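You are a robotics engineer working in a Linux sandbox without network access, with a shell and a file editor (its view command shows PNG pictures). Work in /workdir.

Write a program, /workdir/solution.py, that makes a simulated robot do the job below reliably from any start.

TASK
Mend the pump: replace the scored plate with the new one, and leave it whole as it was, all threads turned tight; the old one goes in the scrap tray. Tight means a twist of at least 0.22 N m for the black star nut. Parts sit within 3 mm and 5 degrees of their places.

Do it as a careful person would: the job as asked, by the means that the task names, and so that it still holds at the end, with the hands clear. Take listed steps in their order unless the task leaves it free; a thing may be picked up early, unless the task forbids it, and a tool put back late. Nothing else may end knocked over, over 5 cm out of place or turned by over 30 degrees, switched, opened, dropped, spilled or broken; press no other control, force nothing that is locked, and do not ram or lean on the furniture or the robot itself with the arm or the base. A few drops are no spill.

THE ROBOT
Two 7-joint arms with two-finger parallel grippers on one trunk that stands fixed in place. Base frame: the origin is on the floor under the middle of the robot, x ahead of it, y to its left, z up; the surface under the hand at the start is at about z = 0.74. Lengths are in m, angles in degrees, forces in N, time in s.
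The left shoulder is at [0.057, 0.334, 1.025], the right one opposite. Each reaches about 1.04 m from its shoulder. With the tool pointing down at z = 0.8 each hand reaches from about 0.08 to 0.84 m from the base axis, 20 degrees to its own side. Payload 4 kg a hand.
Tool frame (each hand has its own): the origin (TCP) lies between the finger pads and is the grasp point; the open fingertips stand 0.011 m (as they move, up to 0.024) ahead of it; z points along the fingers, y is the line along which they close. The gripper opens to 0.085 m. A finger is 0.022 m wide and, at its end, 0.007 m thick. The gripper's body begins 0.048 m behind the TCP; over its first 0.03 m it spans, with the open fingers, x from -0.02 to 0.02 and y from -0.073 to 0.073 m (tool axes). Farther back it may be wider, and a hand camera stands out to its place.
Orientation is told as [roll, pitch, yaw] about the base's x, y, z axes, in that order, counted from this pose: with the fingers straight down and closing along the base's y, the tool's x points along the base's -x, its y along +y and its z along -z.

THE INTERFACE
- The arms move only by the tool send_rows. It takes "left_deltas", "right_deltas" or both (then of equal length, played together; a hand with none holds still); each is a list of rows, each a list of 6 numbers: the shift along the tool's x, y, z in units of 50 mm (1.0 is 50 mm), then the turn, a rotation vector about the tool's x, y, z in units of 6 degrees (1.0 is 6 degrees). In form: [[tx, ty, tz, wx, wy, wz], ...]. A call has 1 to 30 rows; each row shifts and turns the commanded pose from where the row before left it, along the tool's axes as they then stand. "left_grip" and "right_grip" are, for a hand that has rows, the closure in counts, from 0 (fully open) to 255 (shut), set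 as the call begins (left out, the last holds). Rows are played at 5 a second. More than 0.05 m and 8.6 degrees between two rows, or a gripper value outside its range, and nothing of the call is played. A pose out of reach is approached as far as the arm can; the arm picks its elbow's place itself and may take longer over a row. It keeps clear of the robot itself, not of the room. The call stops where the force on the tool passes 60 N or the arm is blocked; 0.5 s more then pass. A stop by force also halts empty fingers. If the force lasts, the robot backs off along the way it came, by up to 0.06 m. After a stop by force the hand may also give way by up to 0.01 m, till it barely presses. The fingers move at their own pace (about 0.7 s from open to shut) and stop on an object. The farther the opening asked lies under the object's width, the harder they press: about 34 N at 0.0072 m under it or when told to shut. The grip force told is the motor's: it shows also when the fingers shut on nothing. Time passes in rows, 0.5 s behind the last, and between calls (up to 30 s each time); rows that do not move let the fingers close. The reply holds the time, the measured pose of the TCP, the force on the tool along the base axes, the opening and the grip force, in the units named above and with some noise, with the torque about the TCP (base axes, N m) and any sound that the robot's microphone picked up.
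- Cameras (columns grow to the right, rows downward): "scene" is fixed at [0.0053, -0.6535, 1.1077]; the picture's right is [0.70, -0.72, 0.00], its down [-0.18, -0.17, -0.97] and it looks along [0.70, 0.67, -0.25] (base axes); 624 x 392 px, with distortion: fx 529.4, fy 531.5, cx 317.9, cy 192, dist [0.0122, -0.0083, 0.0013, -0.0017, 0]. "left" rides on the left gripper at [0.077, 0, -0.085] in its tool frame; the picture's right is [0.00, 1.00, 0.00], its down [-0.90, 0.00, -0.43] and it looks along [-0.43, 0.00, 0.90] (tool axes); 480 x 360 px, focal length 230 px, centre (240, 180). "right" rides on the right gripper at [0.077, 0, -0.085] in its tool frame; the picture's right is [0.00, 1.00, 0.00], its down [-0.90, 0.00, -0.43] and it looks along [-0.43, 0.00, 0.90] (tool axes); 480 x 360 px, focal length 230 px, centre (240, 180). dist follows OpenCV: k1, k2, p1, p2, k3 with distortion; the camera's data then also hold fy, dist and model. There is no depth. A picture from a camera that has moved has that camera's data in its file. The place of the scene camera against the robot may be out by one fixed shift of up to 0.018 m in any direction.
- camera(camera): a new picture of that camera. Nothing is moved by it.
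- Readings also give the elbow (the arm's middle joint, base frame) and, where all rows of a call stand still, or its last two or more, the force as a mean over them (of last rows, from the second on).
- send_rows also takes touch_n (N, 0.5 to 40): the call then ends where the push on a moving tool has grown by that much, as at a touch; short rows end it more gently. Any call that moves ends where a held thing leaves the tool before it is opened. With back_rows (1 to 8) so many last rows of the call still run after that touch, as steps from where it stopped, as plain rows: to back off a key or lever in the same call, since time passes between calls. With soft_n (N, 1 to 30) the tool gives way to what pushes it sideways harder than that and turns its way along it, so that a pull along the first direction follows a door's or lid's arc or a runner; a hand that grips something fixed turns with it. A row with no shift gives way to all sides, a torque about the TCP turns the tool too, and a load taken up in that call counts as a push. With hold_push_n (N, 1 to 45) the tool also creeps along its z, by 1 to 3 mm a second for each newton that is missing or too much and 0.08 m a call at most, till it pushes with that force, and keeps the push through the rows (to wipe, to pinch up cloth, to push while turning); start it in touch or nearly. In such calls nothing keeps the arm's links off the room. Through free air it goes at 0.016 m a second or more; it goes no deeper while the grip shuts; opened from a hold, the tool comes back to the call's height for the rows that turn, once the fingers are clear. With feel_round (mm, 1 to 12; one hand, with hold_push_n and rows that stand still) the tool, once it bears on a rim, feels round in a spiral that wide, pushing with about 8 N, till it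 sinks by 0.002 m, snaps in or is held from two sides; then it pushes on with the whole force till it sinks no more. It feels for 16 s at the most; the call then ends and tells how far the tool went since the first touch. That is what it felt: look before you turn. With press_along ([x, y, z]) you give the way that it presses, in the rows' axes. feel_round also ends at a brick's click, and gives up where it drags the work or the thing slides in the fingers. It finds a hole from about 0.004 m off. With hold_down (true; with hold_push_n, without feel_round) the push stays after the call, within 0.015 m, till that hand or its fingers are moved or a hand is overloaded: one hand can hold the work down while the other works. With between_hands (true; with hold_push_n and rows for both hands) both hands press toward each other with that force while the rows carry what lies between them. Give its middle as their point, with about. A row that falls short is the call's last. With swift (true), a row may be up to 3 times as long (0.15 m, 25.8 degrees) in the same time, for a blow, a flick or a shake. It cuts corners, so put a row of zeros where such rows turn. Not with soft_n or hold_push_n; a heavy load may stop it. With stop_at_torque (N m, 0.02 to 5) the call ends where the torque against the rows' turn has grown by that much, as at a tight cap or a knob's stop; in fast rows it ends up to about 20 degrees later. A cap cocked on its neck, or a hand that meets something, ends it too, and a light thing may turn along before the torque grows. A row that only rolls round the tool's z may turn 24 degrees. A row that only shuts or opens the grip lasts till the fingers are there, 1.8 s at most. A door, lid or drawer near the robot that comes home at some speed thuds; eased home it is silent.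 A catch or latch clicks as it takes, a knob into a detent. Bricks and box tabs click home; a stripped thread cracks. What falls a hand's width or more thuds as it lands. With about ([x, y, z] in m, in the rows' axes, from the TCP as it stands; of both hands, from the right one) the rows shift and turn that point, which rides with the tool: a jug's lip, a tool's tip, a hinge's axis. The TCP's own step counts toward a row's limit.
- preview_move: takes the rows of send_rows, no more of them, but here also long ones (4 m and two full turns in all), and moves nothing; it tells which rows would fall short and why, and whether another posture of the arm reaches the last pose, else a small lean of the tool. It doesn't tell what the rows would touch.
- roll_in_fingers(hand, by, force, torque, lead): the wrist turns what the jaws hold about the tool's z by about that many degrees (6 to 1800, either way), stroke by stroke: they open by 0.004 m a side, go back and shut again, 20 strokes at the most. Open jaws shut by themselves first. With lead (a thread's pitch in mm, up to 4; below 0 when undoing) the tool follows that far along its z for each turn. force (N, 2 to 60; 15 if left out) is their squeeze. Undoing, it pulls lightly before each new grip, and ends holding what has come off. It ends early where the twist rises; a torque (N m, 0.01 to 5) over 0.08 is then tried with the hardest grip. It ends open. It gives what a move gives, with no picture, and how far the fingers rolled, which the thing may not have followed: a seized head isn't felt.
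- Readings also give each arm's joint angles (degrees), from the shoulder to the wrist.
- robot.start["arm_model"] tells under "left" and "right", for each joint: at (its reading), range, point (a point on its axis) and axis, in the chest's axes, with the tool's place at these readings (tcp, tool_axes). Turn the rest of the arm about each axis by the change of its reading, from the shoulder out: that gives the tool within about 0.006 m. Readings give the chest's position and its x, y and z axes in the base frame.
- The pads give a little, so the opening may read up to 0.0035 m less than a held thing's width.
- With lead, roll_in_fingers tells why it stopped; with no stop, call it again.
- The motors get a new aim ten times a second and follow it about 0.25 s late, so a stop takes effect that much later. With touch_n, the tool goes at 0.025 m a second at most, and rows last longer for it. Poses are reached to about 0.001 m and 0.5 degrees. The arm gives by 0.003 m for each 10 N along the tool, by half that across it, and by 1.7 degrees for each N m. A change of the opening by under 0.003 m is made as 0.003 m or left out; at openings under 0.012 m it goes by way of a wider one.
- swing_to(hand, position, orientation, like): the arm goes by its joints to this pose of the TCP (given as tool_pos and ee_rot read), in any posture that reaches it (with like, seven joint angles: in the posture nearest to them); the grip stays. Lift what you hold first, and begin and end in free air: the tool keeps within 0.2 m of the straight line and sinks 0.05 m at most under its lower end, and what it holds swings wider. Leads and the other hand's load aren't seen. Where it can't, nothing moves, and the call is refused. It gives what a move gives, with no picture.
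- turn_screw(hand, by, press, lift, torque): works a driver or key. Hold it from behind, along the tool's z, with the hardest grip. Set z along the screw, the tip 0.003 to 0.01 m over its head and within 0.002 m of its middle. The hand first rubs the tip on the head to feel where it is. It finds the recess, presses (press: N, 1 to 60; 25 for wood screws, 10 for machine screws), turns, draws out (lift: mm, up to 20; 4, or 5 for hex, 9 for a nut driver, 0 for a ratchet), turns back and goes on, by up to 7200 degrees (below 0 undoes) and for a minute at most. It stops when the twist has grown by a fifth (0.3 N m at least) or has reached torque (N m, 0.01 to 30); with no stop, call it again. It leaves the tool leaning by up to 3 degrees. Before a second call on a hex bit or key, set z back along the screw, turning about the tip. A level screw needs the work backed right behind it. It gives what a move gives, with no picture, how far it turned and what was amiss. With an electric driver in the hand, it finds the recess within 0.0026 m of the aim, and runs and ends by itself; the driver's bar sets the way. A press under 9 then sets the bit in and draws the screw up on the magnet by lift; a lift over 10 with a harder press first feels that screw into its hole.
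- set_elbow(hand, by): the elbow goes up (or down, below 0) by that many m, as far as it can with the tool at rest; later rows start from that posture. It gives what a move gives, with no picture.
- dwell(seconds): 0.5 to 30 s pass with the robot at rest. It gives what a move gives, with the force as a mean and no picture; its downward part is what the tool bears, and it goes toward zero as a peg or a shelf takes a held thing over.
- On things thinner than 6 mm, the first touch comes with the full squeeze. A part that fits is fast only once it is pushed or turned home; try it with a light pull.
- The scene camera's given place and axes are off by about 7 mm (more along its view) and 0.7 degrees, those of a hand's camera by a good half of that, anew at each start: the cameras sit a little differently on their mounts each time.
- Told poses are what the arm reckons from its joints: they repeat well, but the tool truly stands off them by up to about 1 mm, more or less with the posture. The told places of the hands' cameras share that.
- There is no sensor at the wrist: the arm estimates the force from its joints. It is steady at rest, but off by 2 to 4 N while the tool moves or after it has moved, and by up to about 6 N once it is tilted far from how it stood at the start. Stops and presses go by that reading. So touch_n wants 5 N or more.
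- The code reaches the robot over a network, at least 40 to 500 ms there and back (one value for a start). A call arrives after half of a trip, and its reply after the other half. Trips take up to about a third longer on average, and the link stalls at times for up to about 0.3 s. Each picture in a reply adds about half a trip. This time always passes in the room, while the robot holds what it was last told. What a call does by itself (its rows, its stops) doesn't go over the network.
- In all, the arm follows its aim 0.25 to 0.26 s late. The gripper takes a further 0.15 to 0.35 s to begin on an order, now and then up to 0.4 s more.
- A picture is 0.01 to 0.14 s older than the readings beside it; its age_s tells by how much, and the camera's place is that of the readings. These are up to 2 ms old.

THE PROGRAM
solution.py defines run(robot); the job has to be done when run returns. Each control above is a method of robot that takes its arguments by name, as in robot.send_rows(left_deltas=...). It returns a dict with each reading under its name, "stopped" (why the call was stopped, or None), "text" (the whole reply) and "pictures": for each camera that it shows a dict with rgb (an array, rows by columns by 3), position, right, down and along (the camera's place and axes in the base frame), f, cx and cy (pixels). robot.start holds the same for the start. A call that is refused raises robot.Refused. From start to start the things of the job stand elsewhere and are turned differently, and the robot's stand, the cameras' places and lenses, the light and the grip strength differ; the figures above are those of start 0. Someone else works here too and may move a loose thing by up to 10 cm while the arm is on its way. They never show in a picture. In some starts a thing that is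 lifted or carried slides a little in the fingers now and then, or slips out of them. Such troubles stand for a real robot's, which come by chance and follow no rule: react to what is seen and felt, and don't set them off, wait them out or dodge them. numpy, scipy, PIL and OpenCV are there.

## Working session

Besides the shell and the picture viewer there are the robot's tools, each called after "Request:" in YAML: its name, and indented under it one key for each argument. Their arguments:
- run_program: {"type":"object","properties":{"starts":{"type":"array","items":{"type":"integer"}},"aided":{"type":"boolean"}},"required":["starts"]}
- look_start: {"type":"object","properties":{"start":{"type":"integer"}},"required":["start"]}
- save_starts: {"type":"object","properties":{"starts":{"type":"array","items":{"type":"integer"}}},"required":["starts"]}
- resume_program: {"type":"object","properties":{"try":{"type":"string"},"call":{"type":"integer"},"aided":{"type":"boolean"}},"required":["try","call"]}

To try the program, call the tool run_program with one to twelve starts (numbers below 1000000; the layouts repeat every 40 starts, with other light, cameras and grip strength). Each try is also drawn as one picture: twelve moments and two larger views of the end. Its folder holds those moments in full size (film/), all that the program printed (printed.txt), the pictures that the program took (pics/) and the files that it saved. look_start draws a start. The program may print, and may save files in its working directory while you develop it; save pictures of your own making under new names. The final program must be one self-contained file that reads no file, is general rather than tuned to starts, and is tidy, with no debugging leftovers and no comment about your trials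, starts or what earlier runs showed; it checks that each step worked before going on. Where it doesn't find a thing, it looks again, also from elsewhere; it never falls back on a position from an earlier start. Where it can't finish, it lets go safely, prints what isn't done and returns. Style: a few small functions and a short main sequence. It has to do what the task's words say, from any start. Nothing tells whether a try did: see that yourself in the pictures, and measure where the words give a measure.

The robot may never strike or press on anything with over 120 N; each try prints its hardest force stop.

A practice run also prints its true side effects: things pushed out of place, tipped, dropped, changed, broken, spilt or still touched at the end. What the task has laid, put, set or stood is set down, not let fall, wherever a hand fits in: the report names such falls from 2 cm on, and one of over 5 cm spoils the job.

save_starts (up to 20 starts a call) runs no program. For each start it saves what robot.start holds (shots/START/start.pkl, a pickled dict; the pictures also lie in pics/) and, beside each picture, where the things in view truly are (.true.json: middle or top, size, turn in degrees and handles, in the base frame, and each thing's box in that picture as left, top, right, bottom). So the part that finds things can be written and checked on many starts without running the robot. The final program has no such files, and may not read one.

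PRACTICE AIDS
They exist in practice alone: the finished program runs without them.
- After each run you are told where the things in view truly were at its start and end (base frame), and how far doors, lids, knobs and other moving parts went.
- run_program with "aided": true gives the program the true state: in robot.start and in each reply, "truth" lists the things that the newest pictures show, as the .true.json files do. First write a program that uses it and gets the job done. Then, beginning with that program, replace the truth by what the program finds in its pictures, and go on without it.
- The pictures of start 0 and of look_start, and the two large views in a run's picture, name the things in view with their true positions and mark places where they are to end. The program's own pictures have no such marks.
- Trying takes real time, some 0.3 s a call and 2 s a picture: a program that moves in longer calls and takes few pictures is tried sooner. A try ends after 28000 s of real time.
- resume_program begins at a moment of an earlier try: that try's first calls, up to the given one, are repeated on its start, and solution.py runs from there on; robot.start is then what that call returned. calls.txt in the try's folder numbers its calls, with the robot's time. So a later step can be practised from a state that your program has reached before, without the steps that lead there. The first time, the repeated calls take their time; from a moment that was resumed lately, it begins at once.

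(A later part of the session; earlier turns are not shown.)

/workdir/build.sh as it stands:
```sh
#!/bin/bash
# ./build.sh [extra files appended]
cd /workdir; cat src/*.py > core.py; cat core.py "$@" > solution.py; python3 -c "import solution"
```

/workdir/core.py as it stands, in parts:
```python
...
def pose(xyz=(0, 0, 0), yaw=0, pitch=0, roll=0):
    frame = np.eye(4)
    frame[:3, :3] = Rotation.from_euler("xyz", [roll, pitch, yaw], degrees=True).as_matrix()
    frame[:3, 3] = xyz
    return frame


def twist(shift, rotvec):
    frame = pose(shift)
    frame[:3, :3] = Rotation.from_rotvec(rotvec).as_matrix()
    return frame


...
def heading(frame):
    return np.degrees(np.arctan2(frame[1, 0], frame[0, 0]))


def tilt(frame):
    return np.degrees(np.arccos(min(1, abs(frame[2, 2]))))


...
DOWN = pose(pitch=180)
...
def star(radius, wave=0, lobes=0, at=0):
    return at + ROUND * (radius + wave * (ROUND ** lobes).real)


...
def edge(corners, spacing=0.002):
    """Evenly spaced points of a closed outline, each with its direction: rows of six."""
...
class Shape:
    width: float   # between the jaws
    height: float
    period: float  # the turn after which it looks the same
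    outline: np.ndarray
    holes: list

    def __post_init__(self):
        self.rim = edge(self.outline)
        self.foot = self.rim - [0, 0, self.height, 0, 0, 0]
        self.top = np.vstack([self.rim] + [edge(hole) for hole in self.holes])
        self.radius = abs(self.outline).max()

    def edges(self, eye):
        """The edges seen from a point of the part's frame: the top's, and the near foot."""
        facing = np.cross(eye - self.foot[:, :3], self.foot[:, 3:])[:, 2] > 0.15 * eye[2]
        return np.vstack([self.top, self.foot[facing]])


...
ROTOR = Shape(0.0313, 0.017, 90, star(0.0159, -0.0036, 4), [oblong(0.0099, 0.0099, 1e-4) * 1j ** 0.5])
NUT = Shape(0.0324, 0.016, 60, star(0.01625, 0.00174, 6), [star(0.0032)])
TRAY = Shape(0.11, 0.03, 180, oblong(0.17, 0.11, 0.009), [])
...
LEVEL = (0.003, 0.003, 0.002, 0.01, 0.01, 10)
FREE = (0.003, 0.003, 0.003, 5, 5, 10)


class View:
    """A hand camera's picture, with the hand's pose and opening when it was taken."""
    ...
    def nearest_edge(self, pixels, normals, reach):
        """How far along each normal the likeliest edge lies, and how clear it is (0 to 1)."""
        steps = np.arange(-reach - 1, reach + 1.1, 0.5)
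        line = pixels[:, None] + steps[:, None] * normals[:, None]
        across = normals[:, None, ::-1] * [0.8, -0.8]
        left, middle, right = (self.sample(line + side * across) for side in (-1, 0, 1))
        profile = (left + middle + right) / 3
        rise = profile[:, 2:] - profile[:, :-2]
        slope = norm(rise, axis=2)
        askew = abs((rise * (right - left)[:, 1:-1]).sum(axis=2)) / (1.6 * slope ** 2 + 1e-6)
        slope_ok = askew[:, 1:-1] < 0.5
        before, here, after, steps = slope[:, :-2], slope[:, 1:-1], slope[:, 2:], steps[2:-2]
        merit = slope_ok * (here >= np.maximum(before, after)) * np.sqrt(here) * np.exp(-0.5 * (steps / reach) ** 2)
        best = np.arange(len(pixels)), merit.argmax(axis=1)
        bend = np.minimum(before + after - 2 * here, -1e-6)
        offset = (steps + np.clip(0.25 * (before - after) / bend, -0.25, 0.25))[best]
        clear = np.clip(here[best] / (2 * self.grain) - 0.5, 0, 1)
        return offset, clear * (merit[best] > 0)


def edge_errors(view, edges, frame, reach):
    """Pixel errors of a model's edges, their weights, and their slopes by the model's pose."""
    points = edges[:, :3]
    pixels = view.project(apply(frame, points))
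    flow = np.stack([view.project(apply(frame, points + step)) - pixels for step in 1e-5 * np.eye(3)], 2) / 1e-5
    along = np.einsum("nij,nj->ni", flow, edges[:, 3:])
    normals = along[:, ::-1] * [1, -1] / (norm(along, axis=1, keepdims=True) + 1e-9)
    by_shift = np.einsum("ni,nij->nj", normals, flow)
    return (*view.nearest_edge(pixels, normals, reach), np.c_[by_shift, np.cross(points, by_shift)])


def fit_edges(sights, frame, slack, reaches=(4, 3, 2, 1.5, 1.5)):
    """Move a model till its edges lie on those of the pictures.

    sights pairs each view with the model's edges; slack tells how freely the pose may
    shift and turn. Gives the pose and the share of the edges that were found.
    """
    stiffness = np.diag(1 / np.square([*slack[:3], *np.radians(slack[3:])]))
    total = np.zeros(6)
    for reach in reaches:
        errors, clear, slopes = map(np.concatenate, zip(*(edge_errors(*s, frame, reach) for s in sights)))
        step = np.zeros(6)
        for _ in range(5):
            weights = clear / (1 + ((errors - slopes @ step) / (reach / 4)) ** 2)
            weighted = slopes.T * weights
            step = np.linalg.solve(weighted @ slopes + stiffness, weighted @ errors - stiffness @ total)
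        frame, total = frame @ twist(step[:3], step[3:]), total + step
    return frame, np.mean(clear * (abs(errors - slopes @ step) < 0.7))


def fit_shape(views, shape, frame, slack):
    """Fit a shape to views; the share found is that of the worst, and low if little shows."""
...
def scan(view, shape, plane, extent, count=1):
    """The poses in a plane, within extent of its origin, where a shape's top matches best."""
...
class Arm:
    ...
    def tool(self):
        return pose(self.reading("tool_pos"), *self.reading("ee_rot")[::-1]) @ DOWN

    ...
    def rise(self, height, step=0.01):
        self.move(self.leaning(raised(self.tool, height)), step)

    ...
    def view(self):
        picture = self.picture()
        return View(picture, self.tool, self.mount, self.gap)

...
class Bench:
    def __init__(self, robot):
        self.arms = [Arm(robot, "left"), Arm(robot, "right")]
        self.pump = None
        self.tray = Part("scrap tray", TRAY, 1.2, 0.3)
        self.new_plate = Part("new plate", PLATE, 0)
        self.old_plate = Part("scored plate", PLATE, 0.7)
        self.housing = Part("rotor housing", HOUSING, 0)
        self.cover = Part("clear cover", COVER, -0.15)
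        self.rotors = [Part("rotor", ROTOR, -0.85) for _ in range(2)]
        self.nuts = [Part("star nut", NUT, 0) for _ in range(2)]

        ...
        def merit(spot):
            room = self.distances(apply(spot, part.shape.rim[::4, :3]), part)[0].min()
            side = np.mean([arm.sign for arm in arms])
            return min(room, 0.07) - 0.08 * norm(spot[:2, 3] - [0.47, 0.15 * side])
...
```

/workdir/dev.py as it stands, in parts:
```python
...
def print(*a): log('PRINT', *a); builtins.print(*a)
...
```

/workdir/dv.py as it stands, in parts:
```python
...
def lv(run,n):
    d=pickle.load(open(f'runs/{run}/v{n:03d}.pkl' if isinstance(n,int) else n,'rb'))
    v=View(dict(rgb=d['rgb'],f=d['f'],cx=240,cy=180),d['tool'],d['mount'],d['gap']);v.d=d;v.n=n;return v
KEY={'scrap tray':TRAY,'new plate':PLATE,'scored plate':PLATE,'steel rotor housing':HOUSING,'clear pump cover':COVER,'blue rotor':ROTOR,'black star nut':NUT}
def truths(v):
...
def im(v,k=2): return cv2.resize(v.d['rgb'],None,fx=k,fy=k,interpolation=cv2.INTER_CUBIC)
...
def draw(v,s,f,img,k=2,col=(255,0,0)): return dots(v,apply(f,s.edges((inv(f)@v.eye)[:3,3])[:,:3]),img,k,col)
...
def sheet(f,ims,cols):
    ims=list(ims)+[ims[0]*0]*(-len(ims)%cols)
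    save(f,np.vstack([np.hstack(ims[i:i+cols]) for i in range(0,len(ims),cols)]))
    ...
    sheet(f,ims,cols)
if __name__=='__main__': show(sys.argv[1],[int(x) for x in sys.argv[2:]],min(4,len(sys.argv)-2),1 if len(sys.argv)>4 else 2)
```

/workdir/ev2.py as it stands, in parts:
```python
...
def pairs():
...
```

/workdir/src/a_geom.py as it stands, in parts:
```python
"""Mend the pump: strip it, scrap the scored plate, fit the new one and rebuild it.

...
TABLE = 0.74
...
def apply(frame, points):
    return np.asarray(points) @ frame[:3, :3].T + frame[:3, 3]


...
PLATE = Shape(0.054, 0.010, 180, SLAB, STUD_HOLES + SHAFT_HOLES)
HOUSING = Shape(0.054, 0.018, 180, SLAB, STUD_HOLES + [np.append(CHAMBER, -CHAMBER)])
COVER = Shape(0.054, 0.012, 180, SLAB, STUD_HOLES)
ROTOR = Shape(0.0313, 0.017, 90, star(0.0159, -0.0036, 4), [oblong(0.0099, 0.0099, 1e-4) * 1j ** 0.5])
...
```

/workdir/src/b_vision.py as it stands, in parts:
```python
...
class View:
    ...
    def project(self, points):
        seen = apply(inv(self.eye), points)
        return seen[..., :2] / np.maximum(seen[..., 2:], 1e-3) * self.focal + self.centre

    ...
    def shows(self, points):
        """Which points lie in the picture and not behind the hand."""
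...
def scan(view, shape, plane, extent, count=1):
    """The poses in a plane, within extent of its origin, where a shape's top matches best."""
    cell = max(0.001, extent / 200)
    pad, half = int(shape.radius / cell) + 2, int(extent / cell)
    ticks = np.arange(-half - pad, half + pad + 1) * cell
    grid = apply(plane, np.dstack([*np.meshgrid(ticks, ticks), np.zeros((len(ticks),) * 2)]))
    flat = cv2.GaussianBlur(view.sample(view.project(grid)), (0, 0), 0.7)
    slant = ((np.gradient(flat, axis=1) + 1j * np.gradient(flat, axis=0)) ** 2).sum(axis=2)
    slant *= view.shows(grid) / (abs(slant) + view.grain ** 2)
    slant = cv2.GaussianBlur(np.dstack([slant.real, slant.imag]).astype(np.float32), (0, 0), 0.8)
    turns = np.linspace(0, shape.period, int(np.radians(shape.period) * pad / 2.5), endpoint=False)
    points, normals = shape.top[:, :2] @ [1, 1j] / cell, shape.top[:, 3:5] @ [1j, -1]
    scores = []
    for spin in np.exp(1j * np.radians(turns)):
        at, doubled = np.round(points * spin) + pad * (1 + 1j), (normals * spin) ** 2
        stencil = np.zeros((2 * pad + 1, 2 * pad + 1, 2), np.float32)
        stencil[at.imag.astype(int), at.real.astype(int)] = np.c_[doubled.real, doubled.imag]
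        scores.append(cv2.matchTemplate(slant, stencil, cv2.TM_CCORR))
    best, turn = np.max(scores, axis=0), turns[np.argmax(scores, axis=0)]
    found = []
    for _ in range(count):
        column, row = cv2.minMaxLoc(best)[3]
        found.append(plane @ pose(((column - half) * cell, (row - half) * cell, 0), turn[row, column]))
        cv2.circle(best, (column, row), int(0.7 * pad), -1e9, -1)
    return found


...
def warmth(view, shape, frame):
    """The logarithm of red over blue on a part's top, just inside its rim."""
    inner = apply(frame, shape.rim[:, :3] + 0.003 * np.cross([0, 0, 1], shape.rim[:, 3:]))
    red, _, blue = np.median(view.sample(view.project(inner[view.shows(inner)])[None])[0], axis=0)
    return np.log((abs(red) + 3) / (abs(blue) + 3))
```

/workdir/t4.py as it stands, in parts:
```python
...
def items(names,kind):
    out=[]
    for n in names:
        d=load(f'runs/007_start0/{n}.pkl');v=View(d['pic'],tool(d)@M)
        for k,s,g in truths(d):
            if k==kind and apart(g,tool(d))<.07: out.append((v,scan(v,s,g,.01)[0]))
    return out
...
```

View /workdir/v/a.png

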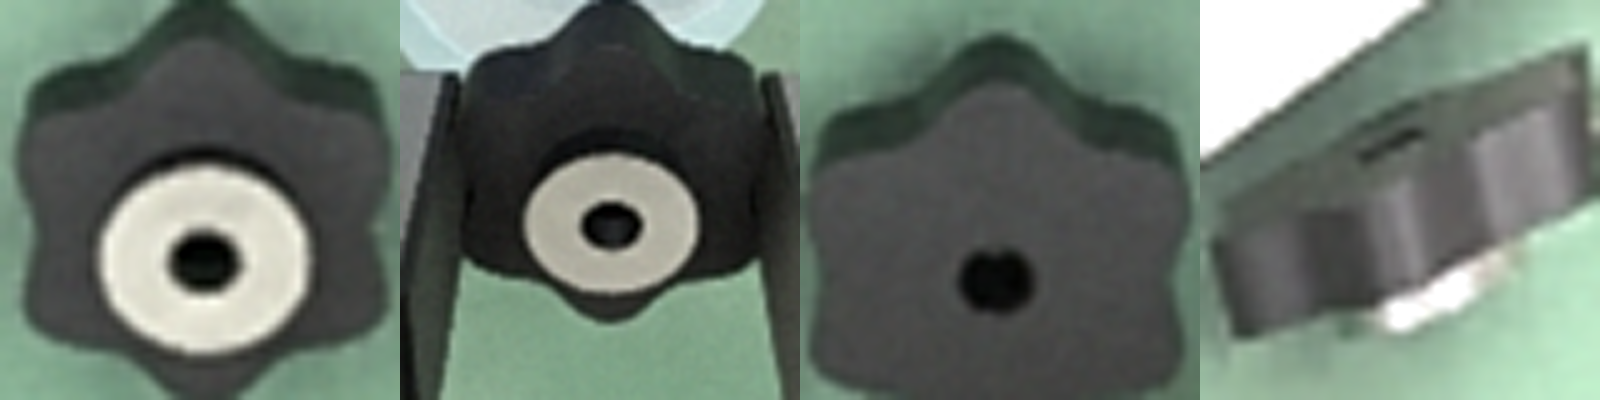

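```bash
cd /workdir && cat > ed.py <<'EOF'
def sub(f, a, b):
    f = '/workdir/src/' + f; s = open(f).read(); assert s.count(a) == 1, (f, a, s.count(a)); open(f, 'w').write(s.replace(a, b))
EOF
python3 - <<'EOF'
from ed import sub
sub('a_geom.py', '''    holes: list

    def __post_init__(self):
        self.rim = edge(self.outline)
        self.foot = self.rim - [0, 0, self.height, 0, 0, 0]
''', '''    holes: list
    boss: float = 0  # how much of the height is a narrower stem underneath

    def __post_init__(self):
        self.rim = edge(self.outline)
        self.foot = self.rim - [0, 0, self.height - self.boss, 0, 0, 0]
''')
sub('a_geom.py', '''        """The edges seen from a point of the part's frame: the top's, and the near foot."""
        facing = np.cross(eye - self.foot[:, :3], self.foot[:, 3:])[:, 2] > 0.15 * eye[2]
        return np.vstack([self.top, self.foot[facing]])
''', '''        """The edges seen from a point of the part's frame: the top's, and the near foot."""
        facing = np.cross(eye - self.foot[:, :3], self.foot[:, 3:])[:, 2] > 0.15 * norm(eye)
        return np.vstack([self.top if eye[2] > 0.2 * norm(eye) else self.rim[facing], self.foot[facing]])
''')
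sub('a_geom.py', "[star(0.0032)])", "[star(0.0032)], boss=0.005)")
sub('b_vision.py', '''        """How far along each normal the likeliest edge lies, and how clear it is (0 to 1)."""''',
 '''        """How far along each normal the likeliest edge lies, how clear it is, and its step in brightness."""''')
sub('b_vision.py', '''        return offset, clear * (merit[best] > 0)
''', '''        return offset, clear * (merit[best] > 0), np.tanh(rise[:, 1:-1].mean(axis=2)[best] / BL)
''')
sub('b_vision.py', '''    """Pixel errors of a model's edges, their weights, and their slopes by the model's pose."""''',
'''    """Pixel errors of a model's edges, their weights, and their slopes by its pose and by glare."""''')
sub('b_vision.py', '''    return (*view.nearest_edge(pixels, normals, reach), np.c_[by_shift, np.cross(points, by_shift)])
''', '''    errors, clear, by_glare = view.nearest_edge(pixels, normals, reach)
    return errors, clear, np.c_[by_shift, np.cross(points, by_shift), by_glare]
''')
sub('b_vision.py', '''*np.radians(slack[3:])]))
    total = np.zeros(6)
''', '''*np.radians(slack[3:]), GLARE]))
    total = np.zeros(7)
''')
sub('b_vision.py', "        step = np.zeros(6)\n", "        step = np.zeros(7)\n")
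sub('b_vision.py', "        frame, total = frame @ twist(step[:3], step[3:]), total + step\n", "        frame = frame @ twist(step[:3], step[3:6])\n        total[:6] += step[:6]\n")
sub('b_vision.py', "FREE = (0.003, 0.003, 0.003, 5, 5, 10)\n", "FREE = (0.003, 0.003, 0.003, 5, 5, 10)\nGLARE = 0.3  # pixels by which bright faces may seem to grow\nBL = 60\n")
EOF
./build.sh; cat > t7.py <<'EOF'
from ev2 import *
import core
P=list(pairs())
def ev(tag,only=None):
    R=collections.defaultdict(list)
    for run,kind,vs,s,T in P:
        if only and only not in kind: continue
        held='held' in kind
        if s is NUT: T=pose(T[:3,3],heading(scan(vs[-1],s,T,0.004)[0]));s=core.NUT
        f,sh=fit_shape(vs,s,T@pose((.001,.0005,0)),(0.003,0.003,0.001,0.2,3,5) if held else FREE)
        e=(vs[-1].tool@DOWN)[:3,:3].T@(f-T)[:3,3]*1e3
        R[kind.rsplit(' ',1)[0]].append([*e,tilt(f),sh])
    print(tag,' | '.join('%s %.2f %.2f (%.2f %.2f) sh%.2f'%(k[-7:],*np.mean(a,0)[[0,2]],*np.std(a,0)[[0,2]],np.mean(a,0)[4]) for k,a in sorted(R.items())))
for g,bl in ((1e-4,60),(.3,20),(.3,60),(.3,150),(1,150)):
    core.GLARE,core.BL=g,bl;ev((g,bl))
core.GLARE,core.BL=.3,60
for boss in (.003,.004,.005,.006):
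    core.NUT=Shape(0.0324, 0.016, 60, star(0.01625, 0.00174, 6), [star(0.0032)],boss);ev(boss,'nut')
EOF
python3 t7.py
```

```text
(0.0001, 60) r cover 0.08 0.18 (0.52 0.47) sh0.83 | w plate -0.06 0.58 (0.75 0.61) sh0.88 | rotor 0.37 -0.02 (0.57 0.64) sh0.86 | housing 0.17 0.01 (0.52 0.43) sh0.88 | d plate 0.28 0.57 (0.55 0.65) sh0.91 | tar nut 0.72 -0.73 (0.52 0.60) sh0.83
(0.3, 20) r cover 0.07 0.16 (0.53 0.50) sh0.83 | w plate 0.05 0.22 (0.75 0.60) sh0.90 | rotor 0.38 -0.02 (0.56 0.63) sh0.87 | housing 0.17 0.01 (0.53 0.43) sh0.89 | d plate 0.33 0.45 (0.56 0.68) sh0.92 | tar nut 0.59 -0.55 (0.52 0.68) sh0.84
(0.3, 60) r cover 0.08 0.17 (0.52 0.49) sh0.83 | w plate 0.05 0.20 (0.75 0.61) sh0.90 | rotor 0.38 -0.02 (0.56 0.63) sh0.86 | housing 0.17 0.01 (0.53 0.43) sh0.89 | d plate 0.32 0.49 (0.56 0.66) sh0.92 | tar nut 0.63 -0.59 (0.53 0.66) sh0.84
(0.3, 150) r cover 0.08 0.18 (0.51 0.47) sh0.83 | w plate 0.02 0.31 (0.75 0.60) sh0.90 | rotor 0.37 -0.02 (0.56 0.63) sh0.87 | housing 0.17 0.01 (0.53 0.43) sh0.88 | d plate 0.30 0.52 (0.55 0.65) sh0.92 | tar nut 0.69 -0.67 (0.52 0.62) sh0.83
(1, 150) r cover 0.08 0.17 (0.52 0.50) sh0.83 | w plate 0.05 0.14 (0.75 0.64) sh0.90 | rotor 0.38 -0.03 (0.56 0.63) sh0.87 | housing 0.17 0.02 (0.53 0.43) sh0.88 | d plate 0.32 0.48 (0.55 0.66) sh0.92 | tar nut 0.58 -0.53 (0.54 0.68) sh0.84
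0.003 tar nut 0.48 -0.48 (0.66 0.70) sh0.71
0.004 tar nut 0.76 -0.70 (0.57 0.63) sh0.75
0.005 tar nut 0.63 -0.59 (0.53 0.66) sh0.84
0.006 tar nut 0.27 -0.30 (0.61 0.76) sh0.85
```

```bash
cd /workdir && cat > t7.py <<'EOF'
from ev2 import *
import core
P=[p for p in pairs() if p[3] is NUT]
P=[(r,k,vs,s,pose(T[:3,3],heading(scan(vs[-1],s,T,0.004)[0]))) for r,k,vs,s,T in P]
def ev(tag,s):
    R=collections.defaultdict(list)
    for run,kind,vs,_,T in P:
        held='held' in kind
        f,sh=fit_shape(vs,s,T@pose((.001,.0005,0)),(0.003,0.003,0.001,0.2,3,5) if held else LEVEL)
        e=(vs[-1].tool@DOWN)[:3,:3].T@(f-T)[:3,3]*1e3
        R[kind[9:]].append([*e,tilt(f),sh])
    print(tag,' | '.join('%s %.2f %.2f (%.2f %.2f) sh%.2f'%(k[-7:],*np.mean(a,0)[[0,2]],*np.std(a,0)[[0,2]],np.mean(a,0)[4]) for k,a in sorted(R.items())))
for boss,r,w,h in ((.0055,.01625,.00174,.0032),(.006,.01625,.00174,.0032),(.0055,.0161,.00174,.0032),(.006,.0161,.00174,.0032),(.006,.0160,.0017,.003),(.006,.0161,.0019,.0032),(.0065,.0161,.00174,.0032)):
    ev((boss,r,w,h),Shape(0.0324, 0.016, 60, star(r, w, 6), [star(h)],boss))
EOF
python3 t7.py
```

```text
(0.0055, 0.01625, 0.00174, 0.0032) held 0.25 -0.19 (0.45 0.34) sh0.84 | pump 0.42 -0.47 (0.56 0.82) sh0.82 | table 1.00 -0.56 (0.34 0.26) sh0.93
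(0.006, 0.01625, 0.00174, 0.0032) held -0.09 0.13 (0.45 0.34) sh0.83 | pump 0.38 -0.49 (0.55 0.84) sh0.82 | table 0.95 -0.58 (0.34 0.26) sh0.93
(0.0055, 0.0161, 0.00174, 0.0032) held -0.10 0.21 (0.46 0.35) sh0.83 | pump 0.28 -0.16 (0.55 0.79) sh0.83 | table 0.80 -0.20 (0.33 0.27) sh0.93
(0.006, 0.0161, 0.00174, 0.0032) held -0.45 0.53 (0.46 0.33) sh0.83 | pump 0.24 -0.19 (0.55 0.80) sh0.83 | table 0.75 -0.21 (0.34 0.27) sh0.93
(0.006, 0.016, 0.0017, 0.003) held -0.68 0.77 (0.48 0.32) sh0.83 | pump 0.14 0.04 (0.56 0.76) sh0.82 | table 0.62 0.04 (0.33 0.25) sh0.89
(0.006, 0.0161, 0.0019, 0.0032) held -0.40 0.48 (0.46 0.31) sh0.81 | pump 0.29 -0.28 (0.55 0.79) sh0.82 | table 0.76 -0.25 (0.34 0.28) sh0.91
(0.0065, 0.0161, 0.00174, 0.0032) held -0.65 0.71 (0.52 0.33) sh0.81 | pump 0.20 -0.21 (0.56 0.84) sh0.82 | table 0.71 -0.19 (0.33 0.24) sh0.91
```

```bash
cd /workdir && python3 - <<'EOF'
from ed import sub
sub('a_geom.py', "star(0.01625, 0.00174, 6), [star(0.0032)], boss=0.005)", "star(0.01618, 0.00174, 6), [star(0.0032)], boss=0.0055)")
sub('b_vision.py', "BL = 60\n", "")
sub('b_vision.py', "/ BL)", "/ 60)")
sub('b_vision.py', '''    """The poses in a plane, within extent of its origin, where a shape's top matches best."""
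    cell = max(0.001, extent / 200)
''', '''    """The poses in a plane, within extent of its origin, where a shape's top matches best, with scores."""
    cell = max(0.001, extent / 200, shape.radius / 45)
''')
sub('b_vision.py', '''        column, row = cv2.minMaxLoc(best)[3]
        found.append(plane @ pose(((column - half) * cell, (row - half) * cell, 0), turn[row, column]))
''', '''        _, score, _, (column, row) = cv2.minMaxLoc(best)
        found.append((plane @ pose(((column - half) * cell, (row - half) * cell, 0), turn[row, column]), score))
''')
EOF
./build.sh; cat > t8.py <<'EOF'
from dv import *
import re
NAME={'new plate':PLATE,'scored plate':PLATE,'rotor housing':HOUSING,'clear cover':COVER,'rotor':ROTOR,'star nut':NUT}
def cases():
  for l in open('drops.txt'):
    m=re.match(r'(\d+) (.*) r (\d+) rel \[(.*)\] yaw (\S+) tilt (\S+) v (\d+)',l)
    if not m: continue
    s,n=m.group(1,2);rel=np.array(m.group(4).split(),float)/1e3;T=int(m.group(6));T=min(T,180-T)
    if T<4 and rel[2]<.012: continue
    vs=[lv(f'014_start{s}',int(m.group(7))+i) for i in range(4)]
    c=rel+[*vs[0].tool[:2,3],TABLE]
    ts=[t for v in vs for t in v.d['truth'] if 'centre' in t and norm(np.array(t['centre'])-c)<.006 and n.split()[-1] in t['name']]
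    if not ts or abs(rel[:2]).max()>.2: continue
    if T<4 and n!='star nut' and abs(rel[:2]).max()<.02: continue
    yield s,n,NAME[n],vs,np.array(ts[0]['centre']),T,int(m.group(7))
def planes(place,shape,eye,extent,low,high):
    for slope in (0,15,30,45,65,90):
        for turn in np.linspace(0,360,1+int(18*np.sin(np.radians(slope))),endpoint=False):
            lean=pose((*place,(low+high)/2),turn,slope)
            span=extent*np.sin(np.radians(slope))+(high-low)/2*np.cos(np.radians(slope))
            for off in np.arange(-span,span+1e-3,0.012):
                plane=lean@pose((0,0,off))
                e=(inv(plane)@eye)[:3,3]
                if e[2]>0.25*norm(e): yield plane
def locate(views,shape,place,extent,low,high):
    ex=max(extent,(high-low)/2)
    g=[scan(views[-1],shape,p,ex)[0] for p in planes(place,shape,views[-1].eye,extent,low,high)]
    g=sorted(g,key=lambda a:-a[1])[:30]
    out=[]
    for f,_ in g:
        for vv in (views[-1:],views,views): f,sh=fit_shape(vv,shape,f,(.003,.003,.006,10,10,10))
        out.append((f,sh))
    return max(out,key=lambda a:a[1])
if __name__=='__main__':
  rng=np.random.default_rng(0);ims=[]
  for s,n,shape,vs,c,T,k in cases():
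    vs=sorted([v for v in vs if v.shows(c[None])[0]],key=lambda v:-norm(v.eye[:2,3]-c[:2]))[-2:]
    if len(vs)<2: continue
    t=time.time();near=c[2]>.8
    f,sh=locate(vs,shape,c[:2]+rng.uniform(-.015,.015,2),.03,.8 if near else .75,.89 if near else .79)
    mid=apply(f,(0,0,-shape.height/2))
    print(s,k,n,'T',T,'-> t%.0f sh%.2f err%.1f w%.2f %.0fs'%(tilt(f),sh,norm(mid-c)*1e3,warmth(vs[-1],shape,f) if sh else 0,time.time()-t),flush=True)
    u=vs[-1].project(c).astype(int);i=np.pad(draw(vs[-1],shape,f,im(vs[-1],2),2),((100,100),(100,100),(0,0)))[2*u[1]:2*u[1]+200,2*u[0]:2*u[0]+200].copy();cv2.putText(i,f'{s} {k}',(2,12),0,.45,(255,255,0));ims.append(i)
  sheet('v/a.png',ims,9)
EOF
timeout 560 python3 t8.py
```

```text
1 27 star nut T 0 -> t25 sh0.32 err114.1 w-0.06 7s
10 29 star nut T 0 -> t14 sh0.33 err21.5 w-0.19 8s
17 30 star nut T 0 -> t1 sh0.88 err2.1 w-0.32 7s
17 53 rotor housing T 16 -> t16 sh0.78 err5.7 w-0.25 32s
18 20 star nut T 2 -> t15 sh0.24 err113.6 w-0.05 8s
22 9 star nut T 90 -> t51 sh0.31 err12.6 w0.07 6s
22 15 star nut T 0 -> t0 sh0.83 err2.0 w0.08 7s
22 84 scored plate T 9 -> t10 sh0.63 err4.7 w0.76 30s
22 90 new plate T 0 -> t19 sh0.37 err123.3 w0.04 60s
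24 27 star nut T 0 -> t1 sh0.82 err0.7 w-0.11 11s
24 36 clear cover T 9 -> t11 sh0.65 err2.9 w-0.21 30s
24 56 rotor T 21 -> t20 sh0.94 err5.3 w-1.07 7s
24 62 rotor T 0 -> t1 sh0.86 err5.7 w-0.88 8s
24 68 rotor T 90 -> t20 sh0.94 err34.6 w-1.07 8s
24 74 scored plate T 12 -> t13 sh0.88 err3.7 w0.57 36s
33 9 star nut T 0 -> t0 sh0.88 err0.7 w-0.05 8s
33 17 star nut T 17 -> t18 sh0.83 err2.4 w-0.03 4s
33 23 clear cover T 8 -> t6 sh0.82 err2.0 w-0.15 34s
33 37 rotor T 90 -> t56 sh0.34 err6.7 w-0.97 7s
33 43 rotor T 90 -> t52 sh0.38 err5.8 w-0.97 9s
33 49 scored plate T 26 -> t26 sh0.95 err3.1 w0.67 29s
36 17 star nut T 0 -> t2 sh0.84 err1.8 w-0.23 6s
36 58 clear cover T 10 -> t7 sh0.58 err1.7 w-0.35 27s
5 9 star nut T 90 -> t25 sh0.41 err17.3 w-0.08 3s
5 33 clear cover T 76 -> t35 sh0.29 err46.6 w-0.04 46s
5 45 rotor housing T 15 -> t14 sh0.92 err2.1 w0.09 29s
6 8 star nut T 90 -> t89 sh0.58 err3.7 w-0.04 3s
6 14 star nut T 0 -> t0 sh0.85 err1.0 w-0.02 6s
6 23 clear cover T 42 -> t27 sh0.58 err3.9 w-0.14 53s
8 14 star nut T 0 -> t9 sh0.63 err4.0 w0.09 7s
```

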